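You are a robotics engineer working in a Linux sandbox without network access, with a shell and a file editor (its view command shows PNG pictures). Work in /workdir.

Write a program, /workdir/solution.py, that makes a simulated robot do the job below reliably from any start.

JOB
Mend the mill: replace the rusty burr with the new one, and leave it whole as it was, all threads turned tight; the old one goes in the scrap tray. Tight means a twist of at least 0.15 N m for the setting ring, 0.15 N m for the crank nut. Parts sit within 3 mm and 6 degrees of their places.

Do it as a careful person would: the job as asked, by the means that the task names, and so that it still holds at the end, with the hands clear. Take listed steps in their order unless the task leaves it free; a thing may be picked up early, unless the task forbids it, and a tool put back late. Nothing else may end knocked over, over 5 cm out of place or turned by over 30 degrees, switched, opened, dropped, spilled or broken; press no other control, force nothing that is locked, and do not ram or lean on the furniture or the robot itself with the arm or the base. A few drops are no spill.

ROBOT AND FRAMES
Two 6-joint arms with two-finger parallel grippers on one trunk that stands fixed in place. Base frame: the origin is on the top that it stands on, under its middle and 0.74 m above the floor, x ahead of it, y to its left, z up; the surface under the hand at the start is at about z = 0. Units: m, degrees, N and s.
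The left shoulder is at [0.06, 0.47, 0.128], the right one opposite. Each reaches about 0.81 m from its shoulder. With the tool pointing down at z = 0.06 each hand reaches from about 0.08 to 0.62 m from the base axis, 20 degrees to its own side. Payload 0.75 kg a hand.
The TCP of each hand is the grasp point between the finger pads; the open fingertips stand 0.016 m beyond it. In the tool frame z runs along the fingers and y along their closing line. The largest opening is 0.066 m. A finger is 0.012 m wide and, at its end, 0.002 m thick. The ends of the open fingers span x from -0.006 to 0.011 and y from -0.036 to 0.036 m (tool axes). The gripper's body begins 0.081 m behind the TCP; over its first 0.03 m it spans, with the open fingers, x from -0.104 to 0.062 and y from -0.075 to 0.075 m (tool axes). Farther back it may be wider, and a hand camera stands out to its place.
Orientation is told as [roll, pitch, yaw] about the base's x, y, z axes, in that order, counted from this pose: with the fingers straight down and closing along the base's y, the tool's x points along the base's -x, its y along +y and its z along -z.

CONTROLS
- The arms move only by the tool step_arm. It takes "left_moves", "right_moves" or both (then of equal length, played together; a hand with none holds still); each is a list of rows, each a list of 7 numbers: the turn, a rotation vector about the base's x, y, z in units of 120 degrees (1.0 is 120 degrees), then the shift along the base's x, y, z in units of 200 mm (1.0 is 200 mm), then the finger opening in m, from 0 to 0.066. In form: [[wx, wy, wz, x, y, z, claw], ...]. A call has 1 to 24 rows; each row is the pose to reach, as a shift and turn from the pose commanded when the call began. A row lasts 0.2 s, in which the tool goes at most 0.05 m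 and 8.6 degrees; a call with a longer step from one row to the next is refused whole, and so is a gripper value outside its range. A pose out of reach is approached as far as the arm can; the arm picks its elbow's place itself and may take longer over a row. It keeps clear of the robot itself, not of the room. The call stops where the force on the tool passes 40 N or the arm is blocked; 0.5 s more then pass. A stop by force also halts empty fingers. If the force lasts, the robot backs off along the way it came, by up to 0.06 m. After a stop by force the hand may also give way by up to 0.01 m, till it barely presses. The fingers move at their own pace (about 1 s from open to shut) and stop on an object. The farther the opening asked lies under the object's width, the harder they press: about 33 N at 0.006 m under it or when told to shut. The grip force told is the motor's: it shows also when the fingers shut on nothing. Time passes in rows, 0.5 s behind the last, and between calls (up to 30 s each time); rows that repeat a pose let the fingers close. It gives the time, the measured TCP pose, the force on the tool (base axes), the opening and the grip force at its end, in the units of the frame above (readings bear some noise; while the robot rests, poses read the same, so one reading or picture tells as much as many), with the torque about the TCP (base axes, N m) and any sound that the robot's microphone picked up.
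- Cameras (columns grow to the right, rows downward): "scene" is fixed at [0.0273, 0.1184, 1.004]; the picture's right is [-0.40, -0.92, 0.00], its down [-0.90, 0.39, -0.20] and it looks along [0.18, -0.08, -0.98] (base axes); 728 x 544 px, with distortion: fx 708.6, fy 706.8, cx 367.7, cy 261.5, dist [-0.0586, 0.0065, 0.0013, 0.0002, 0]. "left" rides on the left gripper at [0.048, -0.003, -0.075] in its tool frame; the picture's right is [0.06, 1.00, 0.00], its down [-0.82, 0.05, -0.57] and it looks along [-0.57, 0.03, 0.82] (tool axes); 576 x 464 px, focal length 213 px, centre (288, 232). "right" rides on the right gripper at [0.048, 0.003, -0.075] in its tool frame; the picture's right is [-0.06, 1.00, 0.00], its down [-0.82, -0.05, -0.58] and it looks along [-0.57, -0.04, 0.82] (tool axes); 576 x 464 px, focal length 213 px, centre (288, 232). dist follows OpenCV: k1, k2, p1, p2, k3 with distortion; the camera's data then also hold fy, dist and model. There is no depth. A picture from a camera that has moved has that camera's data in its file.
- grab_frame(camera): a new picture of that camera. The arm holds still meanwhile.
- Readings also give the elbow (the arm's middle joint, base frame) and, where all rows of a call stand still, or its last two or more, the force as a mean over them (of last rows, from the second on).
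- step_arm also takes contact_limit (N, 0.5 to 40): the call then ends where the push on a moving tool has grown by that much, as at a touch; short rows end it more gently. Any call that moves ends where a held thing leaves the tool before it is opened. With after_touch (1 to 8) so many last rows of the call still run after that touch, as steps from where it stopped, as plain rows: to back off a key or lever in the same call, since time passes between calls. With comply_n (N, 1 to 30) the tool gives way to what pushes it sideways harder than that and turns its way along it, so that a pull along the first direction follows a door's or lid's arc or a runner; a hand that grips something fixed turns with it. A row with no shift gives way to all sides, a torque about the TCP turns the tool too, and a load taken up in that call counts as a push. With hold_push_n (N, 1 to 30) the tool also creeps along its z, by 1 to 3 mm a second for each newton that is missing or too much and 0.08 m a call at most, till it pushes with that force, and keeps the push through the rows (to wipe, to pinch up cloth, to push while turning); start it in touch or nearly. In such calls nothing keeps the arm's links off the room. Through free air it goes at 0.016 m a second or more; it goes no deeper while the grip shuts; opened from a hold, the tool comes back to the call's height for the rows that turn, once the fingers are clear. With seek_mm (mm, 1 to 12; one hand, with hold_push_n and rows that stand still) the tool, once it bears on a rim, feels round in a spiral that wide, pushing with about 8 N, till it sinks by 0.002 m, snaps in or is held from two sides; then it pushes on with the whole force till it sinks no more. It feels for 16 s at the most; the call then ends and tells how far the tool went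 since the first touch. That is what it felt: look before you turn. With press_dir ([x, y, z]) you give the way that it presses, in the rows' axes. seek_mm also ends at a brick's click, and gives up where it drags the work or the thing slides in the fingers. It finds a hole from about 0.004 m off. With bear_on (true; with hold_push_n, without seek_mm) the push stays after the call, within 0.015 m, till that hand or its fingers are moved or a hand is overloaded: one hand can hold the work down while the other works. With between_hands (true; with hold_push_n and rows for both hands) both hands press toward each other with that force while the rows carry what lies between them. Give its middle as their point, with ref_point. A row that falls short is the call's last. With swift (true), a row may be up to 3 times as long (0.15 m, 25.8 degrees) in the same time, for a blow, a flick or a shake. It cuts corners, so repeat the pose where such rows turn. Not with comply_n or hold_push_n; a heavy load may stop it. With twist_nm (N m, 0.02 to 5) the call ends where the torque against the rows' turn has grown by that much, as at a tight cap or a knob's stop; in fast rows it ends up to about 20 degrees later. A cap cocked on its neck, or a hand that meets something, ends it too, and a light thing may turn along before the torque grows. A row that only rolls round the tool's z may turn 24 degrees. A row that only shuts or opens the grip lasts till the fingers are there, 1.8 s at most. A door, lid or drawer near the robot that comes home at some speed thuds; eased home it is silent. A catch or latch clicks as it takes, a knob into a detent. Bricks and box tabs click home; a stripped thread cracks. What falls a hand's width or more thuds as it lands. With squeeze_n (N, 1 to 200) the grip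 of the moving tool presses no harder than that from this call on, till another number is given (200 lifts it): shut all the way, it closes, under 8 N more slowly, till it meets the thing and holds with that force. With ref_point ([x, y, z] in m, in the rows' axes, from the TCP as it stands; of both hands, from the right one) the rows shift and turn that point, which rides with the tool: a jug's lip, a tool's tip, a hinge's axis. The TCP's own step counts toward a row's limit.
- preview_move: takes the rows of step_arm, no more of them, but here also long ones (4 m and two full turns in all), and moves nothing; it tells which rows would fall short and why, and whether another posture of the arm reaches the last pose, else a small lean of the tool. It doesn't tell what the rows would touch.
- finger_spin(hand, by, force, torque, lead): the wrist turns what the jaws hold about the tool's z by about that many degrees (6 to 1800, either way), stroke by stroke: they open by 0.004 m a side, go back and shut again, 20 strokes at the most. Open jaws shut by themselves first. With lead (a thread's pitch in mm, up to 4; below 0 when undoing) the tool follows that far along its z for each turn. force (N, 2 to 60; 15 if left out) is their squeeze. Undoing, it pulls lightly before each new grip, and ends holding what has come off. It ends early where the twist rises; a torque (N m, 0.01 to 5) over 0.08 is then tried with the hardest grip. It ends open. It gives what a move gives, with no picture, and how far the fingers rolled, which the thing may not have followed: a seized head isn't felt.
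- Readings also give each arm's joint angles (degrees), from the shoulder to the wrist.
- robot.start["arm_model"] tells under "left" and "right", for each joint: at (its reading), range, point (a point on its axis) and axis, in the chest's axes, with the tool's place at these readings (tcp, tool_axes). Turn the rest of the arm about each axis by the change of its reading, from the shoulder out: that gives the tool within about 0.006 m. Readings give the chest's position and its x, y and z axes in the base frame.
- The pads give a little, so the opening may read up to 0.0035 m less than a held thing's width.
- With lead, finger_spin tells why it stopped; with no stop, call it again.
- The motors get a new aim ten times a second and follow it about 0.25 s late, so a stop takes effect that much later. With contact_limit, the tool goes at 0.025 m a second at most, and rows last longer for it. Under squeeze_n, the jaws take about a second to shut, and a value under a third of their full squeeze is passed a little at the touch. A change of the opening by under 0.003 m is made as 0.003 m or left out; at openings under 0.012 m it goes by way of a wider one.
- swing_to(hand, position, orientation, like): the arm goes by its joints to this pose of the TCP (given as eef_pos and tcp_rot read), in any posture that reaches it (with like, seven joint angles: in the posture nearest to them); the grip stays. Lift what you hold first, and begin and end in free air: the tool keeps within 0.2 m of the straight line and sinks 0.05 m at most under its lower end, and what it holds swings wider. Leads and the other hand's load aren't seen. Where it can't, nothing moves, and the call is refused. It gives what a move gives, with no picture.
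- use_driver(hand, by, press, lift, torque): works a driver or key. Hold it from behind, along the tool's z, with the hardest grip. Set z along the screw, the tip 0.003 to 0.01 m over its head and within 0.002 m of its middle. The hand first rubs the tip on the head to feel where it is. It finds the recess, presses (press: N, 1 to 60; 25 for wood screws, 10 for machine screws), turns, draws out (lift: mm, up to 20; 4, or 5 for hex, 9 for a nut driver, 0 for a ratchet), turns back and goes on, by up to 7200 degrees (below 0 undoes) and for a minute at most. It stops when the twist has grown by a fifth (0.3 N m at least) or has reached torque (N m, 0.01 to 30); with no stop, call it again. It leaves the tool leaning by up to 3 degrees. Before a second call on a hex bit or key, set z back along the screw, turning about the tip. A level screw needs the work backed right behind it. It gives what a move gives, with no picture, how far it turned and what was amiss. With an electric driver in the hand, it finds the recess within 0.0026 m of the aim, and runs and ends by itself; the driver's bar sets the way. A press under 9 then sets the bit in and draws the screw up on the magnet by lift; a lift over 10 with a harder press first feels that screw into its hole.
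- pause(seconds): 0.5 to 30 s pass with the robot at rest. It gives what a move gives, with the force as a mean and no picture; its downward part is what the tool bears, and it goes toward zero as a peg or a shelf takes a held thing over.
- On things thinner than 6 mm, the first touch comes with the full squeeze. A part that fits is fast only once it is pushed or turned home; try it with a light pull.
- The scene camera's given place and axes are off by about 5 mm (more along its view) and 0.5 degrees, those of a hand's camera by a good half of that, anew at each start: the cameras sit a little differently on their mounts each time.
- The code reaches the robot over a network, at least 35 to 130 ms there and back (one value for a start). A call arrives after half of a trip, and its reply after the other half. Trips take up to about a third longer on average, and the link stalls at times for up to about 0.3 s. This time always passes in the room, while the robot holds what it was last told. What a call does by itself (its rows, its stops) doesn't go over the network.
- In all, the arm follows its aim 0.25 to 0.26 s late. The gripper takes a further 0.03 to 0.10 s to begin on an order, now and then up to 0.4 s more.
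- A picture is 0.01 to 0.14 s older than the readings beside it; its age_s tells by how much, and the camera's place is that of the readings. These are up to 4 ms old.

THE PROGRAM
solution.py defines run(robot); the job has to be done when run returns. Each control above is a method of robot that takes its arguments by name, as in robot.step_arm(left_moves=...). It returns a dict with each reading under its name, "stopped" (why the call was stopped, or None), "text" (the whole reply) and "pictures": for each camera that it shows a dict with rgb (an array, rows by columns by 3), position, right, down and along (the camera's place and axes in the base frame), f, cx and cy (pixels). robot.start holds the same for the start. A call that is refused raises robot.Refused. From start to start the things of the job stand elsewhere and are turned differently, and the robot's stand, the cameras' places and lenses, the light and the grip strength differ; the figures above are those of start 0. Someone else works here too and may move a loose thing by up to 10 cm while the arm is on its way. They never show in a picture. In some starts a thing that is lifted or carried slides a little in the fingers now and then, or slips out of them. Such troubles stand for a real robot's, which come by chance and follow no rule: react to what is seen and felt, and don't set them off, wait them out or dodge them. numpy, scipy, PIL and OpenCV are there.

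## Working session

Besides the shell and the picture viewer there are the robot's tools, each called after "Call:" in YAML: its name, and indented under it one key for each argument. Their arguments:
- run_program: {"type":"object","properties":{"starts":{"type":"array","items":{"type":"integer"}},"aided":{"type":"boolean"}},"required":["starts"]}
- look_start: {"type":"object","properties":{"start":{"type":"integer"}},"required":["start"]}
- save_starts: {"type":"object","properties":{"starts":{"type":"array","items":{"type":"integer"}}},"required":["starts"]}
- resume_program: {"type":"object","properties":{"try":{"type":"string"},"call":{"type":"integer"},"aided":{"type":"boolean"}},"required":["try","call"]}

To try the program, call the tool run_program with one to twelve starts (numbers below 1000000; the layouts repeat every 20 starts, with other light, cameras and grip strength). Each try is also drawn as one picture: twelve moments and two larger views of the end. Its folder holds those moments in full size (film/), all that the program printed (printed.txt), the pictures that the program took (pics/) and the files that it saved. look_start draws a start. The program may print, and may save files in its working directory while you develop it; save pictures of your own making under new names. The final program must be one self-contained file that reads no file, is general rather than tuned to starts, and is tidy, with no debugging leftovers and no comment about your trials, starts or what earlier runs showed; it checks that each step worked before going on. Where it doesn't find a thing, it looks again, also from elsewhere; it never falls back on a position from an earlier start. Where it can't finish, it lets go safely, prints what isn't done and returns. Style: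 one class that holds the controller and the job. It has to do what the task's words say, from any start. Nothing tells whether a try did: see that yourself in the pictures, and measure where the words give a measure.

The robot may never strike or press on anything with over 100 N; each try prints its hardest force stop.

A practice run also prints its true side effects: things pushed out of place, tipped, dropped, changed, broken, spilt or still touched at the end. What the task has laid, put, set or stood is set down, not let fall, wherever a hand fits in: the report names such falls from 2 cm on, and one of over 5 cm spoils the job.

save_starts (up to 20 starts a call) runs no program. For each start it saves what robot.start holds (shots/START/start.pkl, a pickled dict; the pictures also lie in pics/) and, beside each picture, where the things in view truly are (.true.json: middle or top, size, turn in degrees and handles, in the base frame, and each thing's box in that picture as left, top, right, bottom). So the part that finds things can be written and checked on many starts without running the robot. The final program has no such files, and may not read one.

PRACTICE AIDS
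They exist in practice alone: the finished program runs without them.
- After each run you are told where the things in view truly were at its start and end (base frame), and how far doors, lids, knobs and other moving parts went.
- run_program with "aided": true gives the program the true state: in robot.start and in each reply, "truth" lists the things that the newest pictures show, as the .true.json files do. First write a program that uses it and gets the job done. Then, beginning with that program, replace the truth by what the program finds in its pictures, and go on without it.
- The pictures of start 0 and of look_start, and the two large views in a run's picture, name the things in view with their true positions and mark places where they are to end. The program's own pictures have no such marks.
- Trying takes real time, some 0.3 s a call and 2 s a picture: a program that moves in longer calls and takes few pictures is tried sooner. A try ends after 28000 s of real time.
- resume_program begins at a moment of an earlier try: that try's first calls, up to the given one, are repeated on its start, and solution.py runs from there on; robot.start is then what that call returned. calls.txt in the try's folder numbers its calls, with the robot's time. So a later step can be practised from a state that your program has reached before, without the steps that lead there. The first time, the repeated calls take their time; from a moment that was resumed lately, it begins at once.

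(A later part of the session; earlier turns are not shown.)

```bash
cd /workdir; wc -l src/*; cat src/p1_head.py
```

```text
  160 src/p1_head.py
  261 src/p2_arm.py
  152 src/p3_vision.py
  232 src/p4_find.py
  688 src/p5_job.py
 1493 total
"""Mend the spice mill: swap its rusty burr for the new one and build it up again.

The right hand takes the mill apart, parks the parts on the board and puts them back; the left hand
lifts the rusty burr into the scrap tray. Things are found by fitting the outlines of simple solids
to the edges in the pictures. Every view of the mill also refines a calibration of the arm that
looks, since the motors' readings alone are off by more than the parts' play.

Poses are 4 x 4 matrices in the base frame; lengths are in metres and angles in radians, except in
the tables of shapes, which are in millimetres. A thing's frame lies in the middle of its foot.
"""
import cv2
import numpy as np
from scipy.spatial.transform import Rotation

MM = 1e-3
DEG = np.pi / 180


def frame(x=0.0, y=0.0, z=0.0, yaw=0.0):
    """An upright pose."""
    return twist([x, y, z, 0.0, 0.0, yaw])


def twist(six):
    """The pose that has a shift and a rotation vector."""
    pose = np.eye(4)
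    pose[:3, :3] = cv2.Rodrigues(np.array(six[3:], float))[0]
    pose[:3, 3] = six[:3]
    return pose


def gap(start, end):
    """The shift and rotation vector from one pose to another, in the first one's axes."""
    between = np.linalg.solve(start, end)
    return np.r_[between[:3, 3], Rotation.from_matrix(between[:3, :3]).as_rotvec()]


def apply(pose, points):
    """Points of a frame, told in the frame that its pose is given in."""
    return points @ pose[:3, :3].T + pose[:3, 3]


def wrap(angle):
    """The same direction within half a turn of zero."""
    return (angle + np.pi) % (2 * np.pi) - np.pi


def heading(pose):
    """The direction of a pose's x axis, seen from above."""
    return np.arctan2(pose[1, 0], pose[0, 0])


def lathe(*profile, x=0.0, y=0.0):
    """The corners of a round solid from its (radius, height) pairs."""
    turn = np.exp(2j * np.pi * np.arange(40) / 40)
    return np.concatenate([np.c_[x + r * turn.real, y + r * turn.imag, np.full(40, z)] for r, z in profile]) * MM


def slab(half_x, half_y, low, high, corner=0.0, x=0.0):
    """The corners of a block, rounded at its upright edges if asked."""
    rim = lathe((corner, low), (corner, high))[::1 if corner else 40]
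    return np.concatenate([rim + np.array([x + i * (half_x - corner), j * (half_y - corner), 0]) * MM
                           for i in (-1, 1) for j in (-1, 1)])


def level_grid(half_x, half_y, z):
    """Points two millimetres apart on a level rectangle."""
    return np.stack(np.meshgrid(np.arange(-half_x, half_x + 1, 2), np.arange(-half_y, half_y + 1, 2), z), -1).reshape(-1, 3) * MM


# A shape is a list of convex pieces from the bottom up: (colour, how it looks against what lies
# around it, corners). Pieces of one colour show no edge against each other.
DARK, LIGHT, ANY, HIDING = 1, -1, 0, None
BURR = [('flutes', ANY, lathe((17.3, 0), (17.3, 1.5), (10, 20))),
        ('flutes', ANY, lathe((9.5, 20), (9.5, 42))),
        ('top', ANY, lathe((9.5, 42))),
        ('bore', DARK, lathe((5.5, 42)))]
SHAPES = {
    'mill': [('wood', DARK, slab(60, 60, 0.8, 9)),
             ('wood', DARK, slab(50, 50, 9, 61.5)),
             ('wood', DARK, slab(57, 57, 61.5, 66.5)),
             ('wood', HIDING, lathe((25, 68), (36, 82), (46.7, 96))),
             ('wood', DARK, lathe((46.7, 96))),
             ('bowl', DARK, lathe((43.7, 96))),
             ('shaft', HIDING, lathe((5, 90), (5, 137), (4, 149)))],
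    'tip': [('steel', ANY, lathe((2.5, 150), (2.5, 158.8), (1.5, 160)))],
    'rusty burr': BURR,
    'new burr': BURR,
    'spring': [('coil', ANY, lathe((7.2, 1.2), (7.2, 15))),
               ('bore', ANY, lathe((5.3, 14.3)))],
    'ring': [('side', ANY, lathe((15, 0), (15, 10))),
             ('top', ANY, lathe((14.8, 10))),
             ('bore', ANY, lathe((5.2, 10)))],
    'crank': [('iron', DARK, lathe((9.5, 0), (9.5, 12))),
              ('iron', DARK, slab(44, 5.5, 7, 12, x=44)),
              ('bore', ANY, lathe((4.6, 12))),
              ('knob', ANY, lathe((5, 13), (9.5, 22), (12, 31), (7, 40), x=82))],
    'nut': [('brass', ANY, lathe((8, 0), (8, 11))),
            ('brass', ANY, lathe((12.3, 11), (12.3, 20))),
            ('dome', ANY, lathe((12.1, 20), (8, 22.6)))],
    'board': [('white', LIGHT, slab(110, 90, 8, 8, corner=12))],
    'pegs': [('peg', ANY, lathe((4, 8), (4, 17), y=y)) for y in (-43, 43)],
    'tray': [('teal', ANY, slab(55, 45, 24, 24, corner=12))],
}
FINGER = np.array([(11, 0, 16), (11, 3, 16), (-6, 0, 16), (-6, 3, 16),
                   (22, 0, -70), (22, 60, -70), (-22, 0, -70), (-22, 60, -70)]) * MM

# For each part: its foot's height in the mill, the grasp point's height over its foot, its width
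# there, and the squeeze in N that it is carried with.
SEAT = {'rusty burr': 0.070, 'new burr': 0.070, 'spring': 0.112, 'ring': 0.127, 'crank': 0.137, 'nut': 0.149}
GRASP = {'rusty burr': 0.044, 'new burr': 0.044, 'spring': 0.019, 'ring': 0.015, 'crank': 0.018, 'nut': 0.023}
WIDTH = {'rusty burr': 0.0187, 'new burr': 0.0187, 'spring': 0.0153, 'ring': 0.029, 'crank': 0.0188, 'nut': 0.0228}
SQUEEZE = {'rusty burr': 25, 'new burr': 25, 'spring': 12, 'ring': 25, 'crank': 25, 'nut': 25}
# Ways in which a standing part may lean on the board's edge or on a peg.
TILTS = [twist([0, 0, 0, 16 * DEG * np.cos(way), 16 * DEG * np.sin(way), 0]) for way in np.arange(8) * 45 * DEG]
# Ways in which a part may slide in the fingers: forward and up in millimetres, and its tilt in degrees.
SLIDES = [(3, 0, 0), (-3, 0, 0), (6, 0, 0), (-6, 0, 0), (0, -3, 0), (0, -6, 0), (0, 0, 6), (0, 0, -6), (0, 0, 12), (0, 0, -12)]
# How far the threaded parts rise per radian, and how far they turn from their seat till they are free.
LEAD = {'ring': 1.5 * MM / (2 * np.pi), 'nut': 0.8 * MM / (2 * np.pi)}
THREAD = {'ring': 3 * 2 * np.pi, 'nut': 6 * 2 * np.pi}
# They run down their threads under this squeeze; a harder one would rock the mill when the hand has to lean.
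LIGHT_SQUEEZE = 10
# The nut drags the crank round as it tightens, so the crank is first set this far ahead of its place.
CRANK_LEAD = 4 * DEG
# Upright posts (x, y, radius, top) that stand for a thing when the hand needs room.
POSTS = {'rusty burr': [(0, 0, 17.5, 10), (0, 0, 10, 42)], 'new burr': [(0, 0, 17.5, 10), (0, 0, 10, 42)],
         'spring': [(0, 0, 8, 16)], 'ring': [(0, 0, 15, 10)], 'nut': [(0, 0, 12, 23)],
         'crank': [(0, 0, 10, 12), (21, 0, 7, 12), (42, 0, 7, 12), (62, 0, 7, 12), (82, 0, 12, 40)],
         'mill': [(0, 0, 84, 67), (0, 0, 47, 96), (0, 0, 5, 160)],
         'board': [(0, 43, 4, 17), (0, -43, 4, 17)]}
HALF_SIZE = {'board': np.array([0.11, 0.09]), 'tray': np.array([0.055, 0.045])}
SHAFT_TOP = 0.160
KNOB = np.array([0.082, 0.0, 0.030])
BOARD_TOP = 0.008
TRAY_FLOOR = 0.004

SIDE = {'left': -1, 'right': 1}
JOINTS = [0, 1, 3, 4, 5, 6]
FINGERS_DOWN = np.diag([-1.0, 1.0, -1.0, 1.0])
FINGERTIP = 0.016
PADS = np.array([0.0, 0.0, 0.009])
WRIST = 0.200
REACH = 0.595
OPEN = 0.066
ROLL_LIMIT = 160 * DEG
ROLL_STEP = 40 * DEG
TRAVEL = 0.235
# Joint by joint: how far the command must lead per N m of the arm's weight, and against friction.
SAG = np.array([0, -0.14, -0.15, 0, -0.5, 0]) * DEG
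FRICTION = np.array([0.1, 0.6, 0.2, 0.12, 0.12, 0.0]) * DEG
# The calibration holds, for each arm, 6 joint offsets, 3 compliances and the camera's mount; then
# come x, y and yaw of the mill and of the board. These are the spreads of an arm's values before any look.
ARM_SPREAD = np.r_[[1.5 * DEG] * 6, 0.05 * DEG, 0.1 * DEG, 0.3 * DEG, [3 * MM] * 3, [0.35 * DEG] * 3]
ARM_VALUES = {'left': slice(0, 15), 'right': slice(15, 30)}
PLACE_VALUES = {'mill': slice(30, 33), 'board': slice(33, 36)}
# Where a hand looks from to calibrate: at what, how high and how far back, and its roll, lean and sway in degrees.
LOOKOUTS = [('mill', 0.25, 0.02, 0, 0, 0), ('mill', 0.23, 0.0, 110, 0, 0), ('mill', 0.22, 0.05, 0, 25, 0),
            ('mill', 0.23, 0.0, -110, 0, 0), ('mill', 0.23, 0.02, -30, 10, 20), ('mill', 0.23, 0.02, 30, 10, -20),
            ('mill', 0.22, 0.0, 0, 0, 0), ('mill', 0.22, 0.16, 0, 0, 0),
            ('board', 0.2, 0.02, 0, 0, 0), ('board', 0.13, -0.05, 140, 0, 0), ('board', 0.12, 0.06, 0, 0, 0)]
```

```bash
cd /workdir; cat src/p2_arm.py; cat src/p3_vision.py
```

```text
class MillMender:
    """The controller of both arms, and the job."""

    def __init__(self, robot):
        self.robot = robot
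        self.reading = robot.start
        self.model = {hand: self.arm_model(hand) for hand in SIDE}
        self.mount = {hand: np.linalg.solve(self.read_pose(hand), self.camera_pose(robot.start['pictures'][hand]))
                      for hand in SIDE}
        self.calibration = np.zeros(36)
        self.spread = np.diag(np.r_[ARM_SPREAD, ARM_SPREAD, np.zeros(6)] ** 2)
        self.command = {hand: self.motors(hand) for hand in SIDE}
        self.aim = dict(self.command)
        self.opening = {hand: OPEN for hand in SIDE}
        self.scene_shift = np.zeros(3)
        self.mounted = ['rusty burr', 'spring', 'ring', 'crank', 'nut']
        self.standing = {}
        self.tray = None
        self.held = {hand: None for hand in SIDE}
        self.crank_turn = 0.0
        self.unscrewed = {name: 0.0 for name in THREAD}

    # ---- kinematics

    def arm_model(self, hand):
        """An arm's joints as (reading, point, axis) and its tool's pose at these readings."""
        given = self.reading['arm_model'][hand]
        chest = np.array(self.reading['chest position'])
        points, axes = np.array(given['point'])[JOINTS] + chest, np.array(given['axis'])[JOINTS]
        tool = np.eye(4)
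        tool[:3, :3] = Rotation.from_matrix(np.array(given['tool_axes']).T).as_matrix()
        tool[:3, 3] = points[5] = given['tcp'] + chest
        axes[5] = tool[:3, 2] * np.sign(axes[5] @ tool[:3, 2])
        return list(zip(np.radians(given['at'])[JOINTS], points, axes / np.linalg.norm(axes, axis=1)[:, None])), tool

    def chain(self, hand, angles):
        """The tool's pose, and the joints' points and axes, at these angles."""
        joints, tool = self.model[hand]
        pose, points, axes = np.eye(4), [], []
        for (rest, point, axis), angle in zip(joints, angles):
            points.append(apply(pose, point))
            axes.append(pose[:3, :3] @ axis)
            turn = twist(np.r_[0, 0, 0, axis * (angle - rest)])
            turn[:3, 3] = point - turn[:3, :3] @ point
            pose = pose @ turn
        return pose @ tool, np.array(points), np.array(axes)

    def solve(self, hand, goal, angles):
        """The joint angles near the given ones that put the tool at a pose."""
        for _ in range(60):
            pose, points, axes = self.chain(hand, angles)
            miss = (gap(pose, goal).reshape(2, 3) @ pose[:3, :3].T).ravel()
            if np.abs(miss).max() < 1e-6:
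                return angles
            step = np.linalg.solve(np.c_[np.cross(axes, pose[:3, 3] - points), axes].T, miss)
            angles = angles + step * min(1, 0.25 / np.abs(step).max())
        raise RuntimeError(f'a pose is out of the {hand} arm\'s reach')

    def load(self, hand, angles):
        """The torques that the arm's own weight puts on its joints."""
        pose, points, axes = self.chain(hand, angles)
        links = ((1, 7.85, points[1] + points[2]), (2, 7.36, points[2] + points[4]), (4, 8.83, points[4] + pose[:3, 3]))
        torques = np.zeros(6)
        for last, weight, ends in links:
            torques[:last + 1] += (np.cross(ends / 2 - points, (0, 0, -weight)) * axes).sum(1)[:last + 1]
        return torques

    def offsets(self, hand, angles, calibration):
        """How far the joints truly stand from the motors' readings."""
        values = calibration[ARM_VALUES[hand]]
        return values[:6] + np.array([0, values[6], values[7], 0, values[8], 0]) * self.load(hand, angles)

    def true_pose(self, hand, angles, calibration):
        """Where the tool truly is at these readings."""
        return self.chain(hand, angles + self.offsets(hand, angles, calibration))[0]

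    def read_pose(self, hand):
        """The tool's pose as the motors tell it."""
        pose = frame(*self.reading[hand + '_eef_pos'])
        pose[:3, :3] = Rotation.from_euler('xyz', self.reading[hand + '_tcp_rot'], degrees=True).as_matrix()
        return pose @ FINGERS_DOWN

    def motors(self, hand):
        """The joints' readings, refined by the tool's pose, which is told more finely."""
        return self.solve(hand, self.read_pose(hand), np.radians(self.reading[hand + '_joint angles'])[JOINTS])

    def tool(self, hand):
        """Where the tool truly is now."""
        return self.true_pose(hand, self.motors(hand), self.calibration)

    def shoulder(self, hand):
        """The point that an arm's reach counts from."""
        return self.model[hand][0][1][1]

    def bearing(self, hand, pose):
        """The direction from a shoulder to a pose, seen from above."""
        x, y, _ = pose[:3, 3] - self.shoulder(hand)
        return np.arctan2(y, x)

    def distance(self, hand, pose):
        """How far a pose is from a shoulder, seen from above."""
        return np.linalg.norm(pose[:2, 3] - self.shoulder(hand)[:2])

    def can_visit(self, hand, pose):
        """Whether a hand can get over a place on the table, clear of its own shoulder and of the trunk."""
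        return 0.14 < self.distance(hand, pose) < 0.62 and np.hypot(*pose[:2, 3]) > 0.12

    def stretch(self, hand, pose):
        """How far the wrist is from the shoulder with the tool at a pose."""
        return np.linalg.norm(apply(pose, np.array([0, 0, -WRIST])) - self.shoulder(hand))

    def reachable(self, hand, pose, pivot=None):
        """A tool pose, leant about a point (the pads' middle unless given) just enough to be in reach."""
        bearing = self.bearing(hand, pose)
        pivot = frame(*(apply(pose, PADS) if pivot is None else pivot), bearing)
        for lean in np.arange(0, 50, 0.25) * DEG:
            leant = pivot @ twist([0, 0, 0, 0, -lean, 0]) @ np.linalg.solve(pivot, pose)
            if self.stretch(hand, leant) <= REACH:
                return leant
        raise RuntimeError(f'a place is out of the {hand} arm\'s reach')

    def motors_for(self, hand, pose):
        """The readings at which the tool truly has this pose."""
        bearing = self.bearing(hand, pose)
        roll = wrap(bearing - heading(pose @ FINGERS_DOWN))
        angles = self.solve(hand, pose, np.array([SIDE[hand] * bearing, 0.3, 1.2, 0.0, 1.5, SIDE[hand] * roll]))
        angles = angles - self.offsets(hand, angles, self.calibration)
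        angles[5] = np.clip(angles[5], -170 * DEG, 170 * DEG)
        return angles

    @staticmethod
    def pointing_down(point, yaw, lean=0.0):
        """A tool pose with the fingers down, leant about their closing line if asked."""
        return frame(*point, yaw) @ twist([0, 0, 0, 0, -lean, 0]) @ FINGERS_DOWN

    # ---- motion

    def call(self, name, **arguments):
        """Use one of the robot's controls and keep its readings."""
        self.reading = getattr(self.robot, name)(**arguments)
        return self.reading

    def rows_between(self, hand, start, end, pace):
        """How many rows it takes to go from one set of joint angles to another."""
        if np.abs(end - start)[:5].max() < 1e-9:
            return max(1, int(np.ceil(abs(end[5] - start[5]) / (22 * DEG))))
        poses = [self.chain(hand, angles)[0] for angles in np.linspace(start, end, 5)]
        parts = np.array([gap(*pair) for pair in zip(poses, poses[1:])]).reshape(4, 2, 3)
        return max(1, int(np.ceil(4 * (np.linalg.norm(parts, axis=2) / (pace, 7.8 * DEG)).max())))

    def drive(self, hand, targets, pace=0.035, rest=0, **options):
        """Run an arm's command through these joint angles, at most pace metres a row."""
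        path = [self.command[hand]]
        for target in targets:
            path += list(np.linspace(path[-1], target, self.rows_between(hand, path[-1], target, pace) + 1)[1:])
        path = path[1:] + path[-1:] * rest
        for first in range(0, len(path), 24):
            start = self.chain(hand, self.command[hand])[0]
            rows, before = [], np.zeros(3)
            for angles in path[first:first + 24]:
                shift, turn = gap(start, self.chain(hand, angles)[0]).reshape(2, 3) @ start[:3, :3].T
                if np.linalg.norm(turn - before) > np.pi:
                    turn = turn * (1 - 2 * np.pi / np.linalg.norm(turn))
                rows.append([*(turn / (120 * DEG)).tolist(), *(shift / 0.2).tolist(), self.opening[hand]])
                before = turn
            reply = self.call('step_arm', **{hand + '_moves': rows}, **options)
            self.command[hand] = angles
            if reply['stopped'] or any('out of reach' in key for key in reply):
                self.command[hand] = self.aim[hand] = self.motors(hand)
                raise RuntimeError(f'the {hand} arm stopped: {reply["stopped"] or "out of reach"}')

    def command_for(self, hand, angles, way=0.0):
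        """The command under which the joints come to rest at these angles, arriving from the given way (-1 to 1)."""
        return angles + SAG * self.load(hand, angles) + way * FRICTION

    def move(self, hand, *poses, **options):
        """Take the tool through true poses."""
        targets, before = [], self.motors(hand)
        for pose in poses:
            angles = self.motors_for(hand, pose)
            targets.append(self.command_for(hand, angles, np.clip((angles - before) / (0.1 * DEG), -1, 1)))
            before = self.aim[hand] = angles
        self.drive(hand, targets, **options)

    @staticmethod
    def line(start, end):
        """Poses along the straight way to the end, a centimetre apart at most."""
        six = gap(start, end)
        return [start @ twist(six * share) for share in np.linspace(0, 1, 2 + int(np.linalg.norm(six[:3]) / 0.01))[1:]]

    def settle(self, hand, pose, tolerance=0.5 * MM):
        """Bring the tool to rest at a pose in free air, correcting what friction leaves over."""
        goal = self.aim[hand] = self.motors_for(hand, pose)
        extra = np.zeros(6)
        for _ in range(8):
            now = self.tool(hand)
            miss = pose[:3, 3] - now[:3, 3]
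            if np.hypot(*miss[:2]) < tolerance and abs(miss[2]) < 3 * tolerance and \
                    np.abs(gap(now, pose)[3:]).max() < DEG:
                break
            before = goal - self.motors(hand)
            way = np.sign(before) * (np.abs(before) > np.array([0.03, 0.05, 0.05, 0.08, 0.08, 0.5]) * DEG)
            self.drive(hand, [self.command_for(hand, goal, way) + extra], rest=1)
            extra = extra + 0.5 * np.clip(goal - self.motors(hand), -0.2 * DEG, 0.2 * DEG)

    def ease(self, hand):
        """Take the lead against friction out of the command, so that the arm bears on nothing."""
        eased = self.command_for(hand, self.aim[hand])
        if not np.allclose(eased, self.command[hand], atol=1e-5):
            self.drive(hand, [eased])

    def roll(self, hand, angle):
        """Turn the tool about its own axis, anticlockwise seen from above."""
        relaxed = self.command_for(hand, self.aim[hand])
        turn = np.array([0, 0, 0, 0, 0, -SIDE[hand] * angle])
        self.aim[hand] = self.aim[hand] + turn
        self.drive(hand, [relaxed, relaxed + turn][np.allclose(relaxed, self.command[hand], atol=1e-5):], rest=1)

    def fingers(self, hand, opening, **options):
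        """Open or shut the fingers."""
        self.opening[hand] = min(opening, OPEN)
        self.drive(hand, [self.command[hand]], **options)

    def swing(self, hand, angles):
        """Swing an arm by its joints till its command is at these angles."""
        goal = self.chain(hand, angles)[0] @ FINGERS_DOWN
        reply = self.call('swing_to', hand=hand, position=goal[:3, 3].tolist(),
                          orientation=Rotation.from_matrix(goal[:3, :3]).as_euler('xyz', degrees=True).tolist(),
                          like=np.degrees(np.insert(angles, 2, 0.0)).tolist())
        self.command[hand] = self.motors(hand) if reply['stopped'] else angles

    def renew(self, hand):
        """Give an arm in free air its command anew, since rows only count from it and it strays over many calls."""
        self.swing(hand, self.command[hand])

    def rise(self, hand, height):
        """Lift the tool straight up to a height, unless it is there."""
        start = self.tool(hand)
        if start[2, 3] < height - 5 * MM:
            end = frame(z=height - start[2, 3]) @ start
            self.move(hand, *(self.reachable(hand, pose) for pose in self.line(start, end)[::-2][::-1]), pace=0.025)

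    def travel(self, hand, pose):
        """Go to a pose from above, high enough to pass over the mill if the way leads near it."""
        start = self.tool(hand)
        track = np.linspace(start[:2, 3], pose[:2, 3], 12)
        near = np.linalg.norm(track - self.mill()[:2, 3], axis=1).min() < 0.16
        height = max(TRAVEL if near else 0.115, min(start[2, 3], pose[2, 3]))
        self.rise(hand, height)
        self.renew(hand)
        above = self.reachable(hand, frame(z=max(0.0, height - pose[2, 3])) @ pose)
        self.move(hand, above, *(self.reachable(hand, step) for step in self.line(above, pose)[::-3][::-1]))

    def park(self, hand):
        """Put an arm aside, out of the other's way and out of the scene camera's sight."""
        self.rise(hand, TRAVEL)
        self.aim[hand] = self.motors_for(hand, self.pointing_down(self.shoulder(hand) + (0.28, 0.0, 0.13), 0.0))
        self.swing(hand, self.command_for(hand, self.aim[hand]))

    # ---- outlines and edges

    @staticmethod
    def project(view, points):
        """The pixels at which a view shows points of the base frame."""
        local = (points - view['pose'][:3, 3]) @ view['pose'][:3, :3]
        depth = np.maximum(local[..., 2], 2 * MM)
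        x, y = local[..., 0] / depth, local[..., 1] / depth
        if view['dist'] is not None:
            k1, k2, p1, p2, k3 = view['dist']
            r2 = x * x + y * y
            gain = 1 + r2 * (k1 + r2 * (k2 + r2 * k3))
            x, y = (x * gain + 2 * p1 * x * y + p2 * (r2 + 2 * x * x),
                    y * gain + 2 * p2 * x * y + p1 * (r2 + 2 * y * y))
        return np.stack([x, y], -1) * view['focal'] + view['centre']

    @staticmethod
    def back_project(view, pixels, height):
        """The points at this height that a view shows at these pixels."""
        flat = (np.reshape(pixels, (-1, 1, 2)) - view['centre']) / view['focal']
        if view['dist'] is not None:
            flat = cv2.undistortPoints(flat, np.eye(3), np.array(view['dist']))
        rays = np.c_[flat[:, 0], np.ones(len(flat))] @ view['pose'][:3, :3].T
        eye = view['pose'][:3, 3]
        return eye + rays * ((height - eye[2]) / np.minimum(rays[:, 2], -1e-3))[:, None]

    def hull(self, view, points):
        """A convex solid's outline in a view: its corners, their pixels and the sides' outward normals."""
        pixels = self.project(view, points)
        order = cv2.convexHull(pixels.astype(np.float32), returnPoints=False)[:, 0]
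        sides = np.roll(pixels[order], -1, 0) - pixels[order]
        normals = sides[:, ::-1] * (1, -1) / (np.hypot(*sides.T)[:, None] + 1e-9)
        return order, pixels[order], normals

    @staticmethod
    def outside(hull, pixels):
        """How far pixels lie outside a hull; below zero they are in it."""
        _, corners, normals = hull
        return (pixels @ normals.T - (corners * normals).sum(1)).max(1)

    def outline(self, view, shape, pose):
        """Samples along the edges that a view should show: points of the shape, normals and contrasts."""
        hulls = [self.hull(view, apply(pose, corners)) for _, _, corners in shape]
        size = np.array(view['image'].shape[1::-1])
        samples = []
        for index, (colour, contrast, corners) in enumerate(shape):
            if contrast is HIDING:
                continue
            order, pixels, normals = hulls[index]
            along = np.r_[0, np.cumsum(np.hypot(*(np.roll(pixels, -1, 0) - pixels).T))]
            marks = np.interp(np.arange(0.5, along[-1], np.clip(along[-1] / 250, 1.5, 5)), along, np.arange(len(along)))
            side, share = marks.astype(int), (marks % 1)[:, None]
            points = corners[order[side]] * (1 - share) + corners[np.roll(order, -1)[side]] * share
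            pixels = self.project(view, apply(pose, points))
            shown = ((pixels > 4) & (pixels < size - 5)).all(1)
            for other, hull in enumerate(hulls):
                if other != index and shape[other][0] == colour:
                    shown &= self.outside(hull, pixels) > -0.3
                elif other > index:
                    shown &= self.outside(hull, pixels) > 1.2
            for hull in view['covered']:
                shown &= self.outside(hull, pixels) > 1.5
            samples.append(np.c_[points, normals[side], np.full(len(side), contrast)][shown])
        samples = np.concatenate(samples)
        return samples[:, :3], samples[:, 3:5], samples[:, 5]

    @staticmethod
    def edges(view, pixels, normals, contrasts, reach):
        """The nearest clear edge along each normal: its pixel, and whether there is one."""
        steps = np.arange(-reach - 1.5, reach + 1.51, 0.25)
        lines = pixels[:, None] + steps[:, None] * normals[:, None]
        across = normals[:, None, ::-1] * (-1, 1)
        colours = sum(cv2.remap(view['image'], (lines + side * across).astype(np.float32), None, cv2.INTER_LINEAR,
                                borderMode=cv2.BORDER_REPLICATE) for side in (-1, 0, 1)) / 3
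        change = colours[:, 6:] - colours[:, :-6]
        strength = np.where(contrasts[:, None] == ANY, np.sqrt((change ** 2).mean(2)),
                            contrasts[:, None] * change.mean(2))
        relative = strength / (colours[:, 3:-3].mean(2) + 25)
        steps, rows = steps[3:-3], np.arange(len(pixels))
        peaks = (strength[:, 2:-2] >= strength[:, :-4]) & (strength[:, 2:-2] >= strength[:, 4:])
        best = (relative[:, 2:-2] * peaks * np.exp(-0.4 * (steps[2:-2] / reach) ** 2)).argmax(1) + 2
        before, top, after = (strength[rows, best + shift] for shift in (-2, 0, 2))
        offset = steps[best] + np.clip(0.25 * (before - after) / np.minimum(before - 2 * top + after, -1e-6), -0.5, 0.5)
        return pixels + offset[:, None] * normals, peaks[rows, best - 2] & (relative[rows, best] > 0.06)

    def fit(self, views, shape, guess, spread, reaches=(4, 3, 2, 1.5), start=None):
        """Fit a shape to the edges in some views, given the guess's covariance in the shape's axes.

        Returns the pose, the share of the outline that lies on edges, and the pose's covariance.
        """
        prior = np.linalg.inv(spread)
        six = np.zeros(6) if start is None else gap(guess, start)
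        for reach in reaches:
            found, total = [], 0
            for view in views:
                pose = guess @ twist(six)
                points, normals, contrasts = self.outline(view, shape, pose)
                if len(points):
                    pixels, clear = self.edges(view, self.project(view, apply(pose, points)), normals, contrasts, reach)
                    found.append((view, points[clear], normals[clear], pixels[clear]))
                    total += len(points)
            if total < 15:
                return guess, 0.0, spread

            def misses(change):
                moved = guess @ twist(change)
                return np.concatenate([((self.project(view, apply(moved, points)) - pixels) * normals).sum(1)
                                       for view, points, normals, pixels in found])

            miss = misses(six)
            slope = np.stack([(misses(six + step) - miss) / 1e-5 for step in np.eye(6) * 1e-5], 1)
            for scale in (reach, reach / 2, reach / 3, reach / 4, reach / 4):
                weighted = slope.T / (1 + (miss / scale) ** 2) / (0.3 * reach ** 2) ** 2
                information = prior + weighted @ slope
                change = -np.linalg.solve(information, weighted @ miss + prior @ six)
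                six, miss = six + change, miss + slope @ change
            matched = (np.abs(miss) < 0.7).sum()
        return guess @ twist(six), matched / total, np.linalg.inv(information)

    @staticmethod
    def edge_fields(view, blur):
        """A view's edge directions as complex numbers: signed by brightness, and unsigned at twice the angle."""
        if blur not in view['fields']:
            image = cv2.GaussianBlur(np.log(view['image'] + 25), (0, 0), blur)
            slope = (cv2.Sobel(image, -1, 1, 0) + 1j * cv2.Sobel(image, -1, 0, 1)) / 8 * blur
            signed = slope.mean(2)
            view['fields'][blur] = np.stack([signed / (np.abs(signed) + 0.04),
                                             (slope ** 2).mean(2) / ((np.abs(slope) ** 2).mean(2) + 0.03 ** 2)])
        return view['fields'][blur]

    def scan(self, view, shape, guess, span, turns=(0.0,), blur=1.0):
        """Slide and turn a shape over the level round a guess; returns (score, pose) of each tile, the best first."""
        fields = self.edge_fields(view, blur)
        step = blur * np.linalg.norm(guess[:3, 3] - view['pose'][:3, 3]) / view['focal'][0]
        tiles = int(np.ceil(span / (10 * step)))
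        middles = (np.arange(tiles) * 2 + 1 - tiles) * span / tiles
        ticks = np.arange(-(span / tiles // step), span / tiles // step + 1) * step
        shifts = np.stack(np.meshgrid(ticks, ticks, 0.0), -1).reshape(-1, 3)
        results = [(0.0, guess)]
        for start in (frame(x, y) @ guess @ frame(yaw=turn) for x in middles for y in middles for turn in turns):
            points, normals, contrasts = self.outline(view, shape, start)
            if len(points) < 15:
                continue
            points, normals, contrasts = (item[::1 + len(item) // 150] for item in (points, normals, contrasts))
            pixels = self.project(view, apply(start, points) + shifts[:, None]).round().astype(int)
            ways = normals[:, 0] - 1j * normals[:, 1]
            seen = fields[(contrasts == ANY).astype(int), pixels[..., 1].clip(0, fields.shape[1] - 1),
                          pixels[..., 0].clip(0, fields.shape[2] - 1)]
            scores = (seen * np.where(contrasts == ANY, ways ** 2, ways * contrasts)).real.sum(1) / (len(ways) + 8)
            results.append((scores.max(), frame(*shifts[scores.argmax()]) @ start))
        return sorted(results, key=lambda result: -result[0])
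```

```bash
cd /workdir; cat src/p4_find.py
```

```text
    # ---- looking

    @staticmethod
    def camera_pose(picture):
        """A camera's pose as its picture tells it."""
        pose = frame(*picture['position'])
        axes = np.array([picture['right'], picture['down'], picture['along']])
        pose[:3, :3] = Rotation.from_matrix(axes.T).as_matrix()
        return pose

    def look(self, camera):
        """Take a picture; returns a view."""
        picture = self.robot.grab_frame(camera=camera)['pictures'][camera]
        view = {'camera': camera, 'image': picture['rgb'].astype(np.float32), 'dist': picture.get('dist'),
                'focal': np.array([picture['f'], picture.get('fy', picture['f'])]),
                'centre': np.array([picture['cx'], picture['cy']]) - 0.5,
                'pose': frame(*self.scene_shift) @ self.camera_pose(picture), 'covered': [], 'fields': {}}
        if camera in SIDE:
            told = self.camera_pose(picture) @ np.linalg.inv(self.mount[camera])
            view['motors'] = self.solve(camera, told, self.motors(camera))
            view['width'] = self.reading[camera + '_width']
            self.place_camera(view)
        return view

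    def true_camera(self, view, calibration):
        """Where the hand's camera truly was for a view."""
        hand = view['camera']
        return (self.true_pose(hand, view['motors'], calibration) @ self.mount[hand]
                @ twist(calibration[ARM_VALUES[hand]][9:]))

    def place_camera(self, view):
        """Give a hand's view its calibrated pose, and the outlines of the fingers that cover it."""
        view['tool'] = self.true_pose(view['camera'], view['motors'], self.calibration)
        view['pose'] = self.true_camera(view, self.calibration)
        view['covered'] = [self.hull(view, apply(view['tool'], (FINGER + (0, view['width'] / 2, 0)) * (1, side, 1)))
                           for side in (-1, 1)]

    def behind(self, view, things):
        """A view in which these things, given as (name, pose), cover what lies behind them."""
        hulls = [self.hull(view, apply(pose, corners)) for name, pose in things for _, _, corners in SHAPES[name]]
        return {**view, 'covered': view['covered'] + hulls}

    def place(self, name, calibration=None):
        """The pose of the mill or the board."""
        x, y, yaw = (self.calibration if calibration is None else calibration)[PLACE_VALUES[name]]
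        return frame(x, y, 0.0, yaw)

    def mill(self):
        """The mill's pose."""
        return self.place('mill')

    def set_place(self, name, pose):
        """Note that the mill or the board stands about at a new pose."""
        values = PLACE_VALUES[name]
        self.calibration[values] = *pose[:2, 3], heading(pose)
        self.spread[values] = self.spread[:, values] = 0.0
        self.spread[values, values] = np.diag([4 * MM, 4 * MM, 1.5 * DEG]) ** 2

    def seat(self, name):
        """A part's pose in the mill."""
        risen = LEAD[name] * np.clip(self.unscrewed[name], 0.0, THREAD[name]) if name in THREAD else 0.0
        return self.mill() @ frame(z=SEAT[name] + risen, yaw=self.crank_turn if name == 'crank' else 0.0)

    def mill_shape(self):
        """The mill with its parts; of these, only the threaded ones sit truly enough to be fitted."""
        shape = list(SHAPES['mill'])
        for name in self.mounted:
            place = np.linalg.solve(self.mill(), self.seat(name))
            shape += [(name + colour, contrast if name in THREAD and colour != 'bore' else HIDING, apply(place, corners))
                      for colour, contrast, corners in SHAPES[name]]
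        return shape if 'nut' in self.mounted else shape + SHAPES['tip']

    def past_load(self, view):
        """A hand's view in which the held part covers what lies behind it."""
        held = self.held[view['camera']]
        return self.behind(view, [(held[0], view['tool'] @ held[1])] if held else [])

    def track(self, view, name, shift=0.0, turn=0.0):
        """Refine the arm's calibration and the pose of the mill or the board from a hand's view.

        The shift and turn say how far the thing may have gone since it was last seen. Returns the share of
        its outline that showed, or zero if the view was of no use.
        """
        self.place_camera(view)
        hand, guess = view['camera'], self.place(name)
        drift = np.zeros(36)
        drift[ARM_VALUES[hand]], drift[PLACE_VALUES[name]] = 0.01 * ARM_SPREAD, (shift, shift, turn)
        spread = self.spread + np.diag(drift ** 2)
        slope = np.zeros((6, 36))
        for index in np.r_[ARM_VALUES[hand], PLACE_VALUES[name]]:
            other = self.calibration + 1e-5 * np.eye(36)[index]
            slope[:, index] = gap(guess, view['pose'] @ np.linalg.solve(self.true_camera(view, other),
                                                                        self.place(name, other))) / 1e-5
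        joints = slope[:, ARM_VALUES[hand]][:, :6]
        expected = (slope @ spread @ slope.T + joints @ joints.T * (0.03 * DEG) ** 2
                    + np.diag(np.repeat([0.15 * MM, 0.05 * DEG], 3) ** 2))
        shape = self.mill_shape() if name == 'mill' else SHAPES[name]
        pose, quality, after = self.match(self.past_load(view), shape, guess, expected)
        surprise = gap(guess, pose) @ np.linalg.solve(expected, gap(guess, pose))
        self.note(name, view, pose, quality, surprise=surprise)
        if quality < 0.45 or surprise > 80:
            return 0.0
        gain = spread @ slope.T @ np.linalg.inv(expected)
        self.calibration = self.calibration + gain @ gap(guess, pose)
        self.spread = spread - gain @ (expected - after) @ gain.T
        self.place_camera(view)
        return quality

    def match(self, view, shape, guess, spread):
        """Fit a big shape from several starts, as many as the guess's covariance calls for; returns the best fit."""
        sigma = np.sqrt(np.diag(spread))
        span = 3 * np.hypot(*sigma[:2]) + 3 * MM
        turns = np.arange(-(sigma[5] // DEG), sigma[5] // DEG + 1) * 3 * DEG
        loose = spread + np.diag(np.repeat([1 * MM, 0.3 * DEG], 3) ** 2)
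        starts = [self.fit([view], shape, guess, loose, (6, 4, 2))[0]]
        tilts = [(0, 0)] + [(-1, -1), (-1, 1), (1, -1), (1, 1)] * int(sigma[3:5].max() > DEG)
        for tilt in tilts:
            scanned = self.scan(view, shape, guess @ twist([0, 0, 0, *(sigma[3:5] * tilt), 0]), span, turns,
                                blur=2.0 if span > 0.015 else 1.0)[0][1]
            starts.append(self.fit([view], shape, scanned, loose, (8, 6, 4, 3) if span > 0.015 else (3, 2))[0])
        return max((self.fit([view], shape, guess, spread, (2, 1.5), start) for start in starts),
                   key=lambda result: result[1])

    def watch(self, hand, name='mill'):
        """Look at the mill or the board from where the hand is and follow it if it has moved; returns the view."""
        view = self.look(hand)
        if not (self.track(view, name, 2 * MM, 2.5 * DEG) or self.track(view, name, 0.02, 6 * DEG)):
            raise RuntimeError(f'the {name} is not where it was')
        return view

    def calibrate(self, hand):
        """Look at the mill and the board from several sides, till the arm knows where its tool truly is.

        One view that is read wrongly can spoil the rest, so poor results are worked out again in other orders.
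        """
        before, looks, qualities = (self.calibration, self.spread), [], []
        for name, height, back, roll, lean, sway in LOOKOUTS:
            if name == 'mill' or hand == 'right':
                above = frame(*self.place(name)[:2, 3], height, self.bearing(hand, self.place(name)))
                self.move(hand, self.reachable(hand, above @ twist([-back, 0, 0, sway * DEG, -lean * DEG, 0])
                                               @ frame(yaw=roll * DEG) @ FINGERS_DOWN), rest=1)
                looks.append((self.look(hand), name))
                qualities.append(self.track(*looks[-1]))
        results = [(np.mean(qualities), self.calibration, self.spread)]
        while len(results) < 5 and max(result[0] for result in results) < 0.75:
            self.calibration, self.spread = before
            looks = looks[2:] + looks[:2]
            results.append((np.mean([self.track(*look) for look in looks]), self.calibration, self.spread))
        quality, self.calibration, self.spread = max(results, key=lambda result: result[0])
        if quality < 0.5:
            self.calibration, self.spread = before
            raise RuntimeError(f'the {hand} hand does not see the mill well')

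    def blobs(self, view, mask, height, least):
        """The places at this height of a mask's patches that cover at least some area, the largest first."""
        _, _, stats, middles = cv2.connectedComponentsWithStats(
            cv2.morphologyEx(mask.astype(np.uint8), cv2.MORPH_OPEN, np.ones((3, 3), np.uint8)))
        places = self.back_project(view, middles, height)
        areas = stats[:, cv2.CC_STAT_AREA] * (np.linalg.norm(places - view['pose'][:3, 3], axis=1) / view['focal'][0]) ** 2
        return [places[index] for index in np.argsort(-areas)
                if index and areas[index] > least and np.abs(places[index, :2] - (0.25, 0)).max() < 0.55][:3]

    def spot(self, view, name):
        """Search a view for the mill, the board or the tray by colour and outline; returns its pose or None."""
        red, green, blue = np.log(cv2.blur(view['image'], (3, 3)) + 10).transpose(2, 0, 1)
        lit = green > np.percentile(green, 40)
        if name != 'mill':
            tint = blue - red if name == 'board' else green - red
            mask = (tint - np.median(tint[lit]) > 0.15) & lit if name == 'board' else tint - np.median(tint[lit]) > 0.2
            places = self.blobs(view, mask, 0.01, 0.012 if name == 'board' else 0.003)
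            span, guesses = 0.025, [frame(*place[:2], 0.0, yaw) for place in places for yaw in np.arange(45) * 4 * DEG]
        elif self.tray is None:
            knobs = self.blobs(view, red - green > 0.75, SEAT['crank'] + KNOB[2], 1e-4)
            span, guesses = 0.008, [frame(*knob[:2], 0.0, yaw) @ frame(-KNOB[0])
                                    for knob in knobs for yaw in np.arange(90) * 4 * DEG]
        else:
            span, guesses = 0.12, [self.mill() @ frame(yaw=turn) for turn in np.arange(-11, 12) * 4 * DEG]
        scores = [self.scan(view, SHAPES[name], guess, span, blur=2.0)[0] for guess in guesses]
        if not scores:
            return None
        guess = max(scores, key=lambda result: result[0])[1]
        spread = np.diag([0.01, 0.01, 0.005, 0.5 * DEG, 0.5 * DEG, 4 * DEG]) ** 2
        pose, quality, _ = self.fit([view], SHAPES[name], guess, spread, (5, 3, 2))
        self.note(name, view, pose, quality)
        return frame(*pose[:2, 3], 0.0, heading(pose)) if quality > 0.45 else None

    def search(self, view, name, guess, span):
        """The likeliest places of a standing part round a guess, as (score, pose), the best first."""
        turns = [0.0] if name != 'crank' else np.arange(72) * 5 * DEG if span > 0.05 else np.arange(-4, 5) * 3 * DEG
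        spread = np.diag([2 * MM, 2 * MM, 3 * MM, 3 * DEG, 3 * DEG, 5 * DEG]) ** 2
        found = []
        for score, pose in self.scan(view, SHAPES[name], guess, span, turns)[:10]:
            starts = [(score, pose)]
            if name.endswith('burr'):
                leaning = (self.scan(view, SHAPES[name], pose @ tilt, 0.014)[0] for tilt in TILTS)
                starts.append(max(((0.85 * score, pose) for score, pose in leaning), key=lambda result: result[0]))
            for score, pose in starts:
                pose, quality, _ = self.fit([view], SHAPES[name], pose, spread, (2, 1.5))
                found.append((score * quality, pose))
        return sorted(found, key=lambda result: -result[0])

    def sits(self, view, name):
        """Whether a hand's view shows the topmost part at its seat in the mill. One view tells its height only roughly."""
        spread = np.diag([1 * MM, 1 * MM, 2 * MM, 1 * DEG, 3 * DEG, 3 * DEG]) ** 2
        pose, quality, _ = self.fit([view], SHAPES[name], self.seat(name), spread)
        self.note('sits ' + name, view, pose, quality, change=gap(self.seat(name), pose))
        return quality > 0.35 and (np.abs(gap(self.seat(name), pose)[:3]) < np.array([3, 3, 8]) * MM).all()

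    def pixels_of(self, view, points):
        """The rows and columns of those points that a view shows clear of what covers it."""
        pixels = self.project(view, points)
        shown = ((pixels > 0) & (pixels < np.array(view['image'].shape[1::-1]) - 1)).all(1)
        for hull in view['covered']:
            shown &= self.outside(hull, pixels) > 5
        return tuple(pixels[shown].round().astype(int).T[::-1])

    def is_bare(self, view, posts):
        """Whether a hand's view shows the board bare round these posts, apart from what is known to stand there."""
        grid = apply(self.place('board'), level_grid(104, 84, 8))
        grid = grid[(np.linalg.norm(grid[:, None, :2] - posts[:, :2], axis=2) < posts[:, 2] + 0.014).any(1)]
        view = self.behind(self.past_load(view), [('pegs', self.place('board')), *self.standing.items()])
        sharp = np.abs(self.edge_fields(view, 1.0)[1][self.pixels_of(view, grid)]) > 0.85
        self.note('bare', None, None, 0, odd=sharp.sum(), of=len(sharp))
        return sharp.sum() < 8

    def is_scrapped(self):
        """Whether the scene camera shows something rusty in the teal tray."""
        view = self.look('scene')
        red, green, _ = np.log(view['image'][self.pixels_of(view, apply(self.tray, level_grid(48, 38, 14)))] + 10).T
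        rusty = red - green - np.median(red - green) > 0.4
        self.note('scrapped', None, None, 0, odd=rusty.sum(), of=len(rusty))
        return rusty.sum() > 60
```

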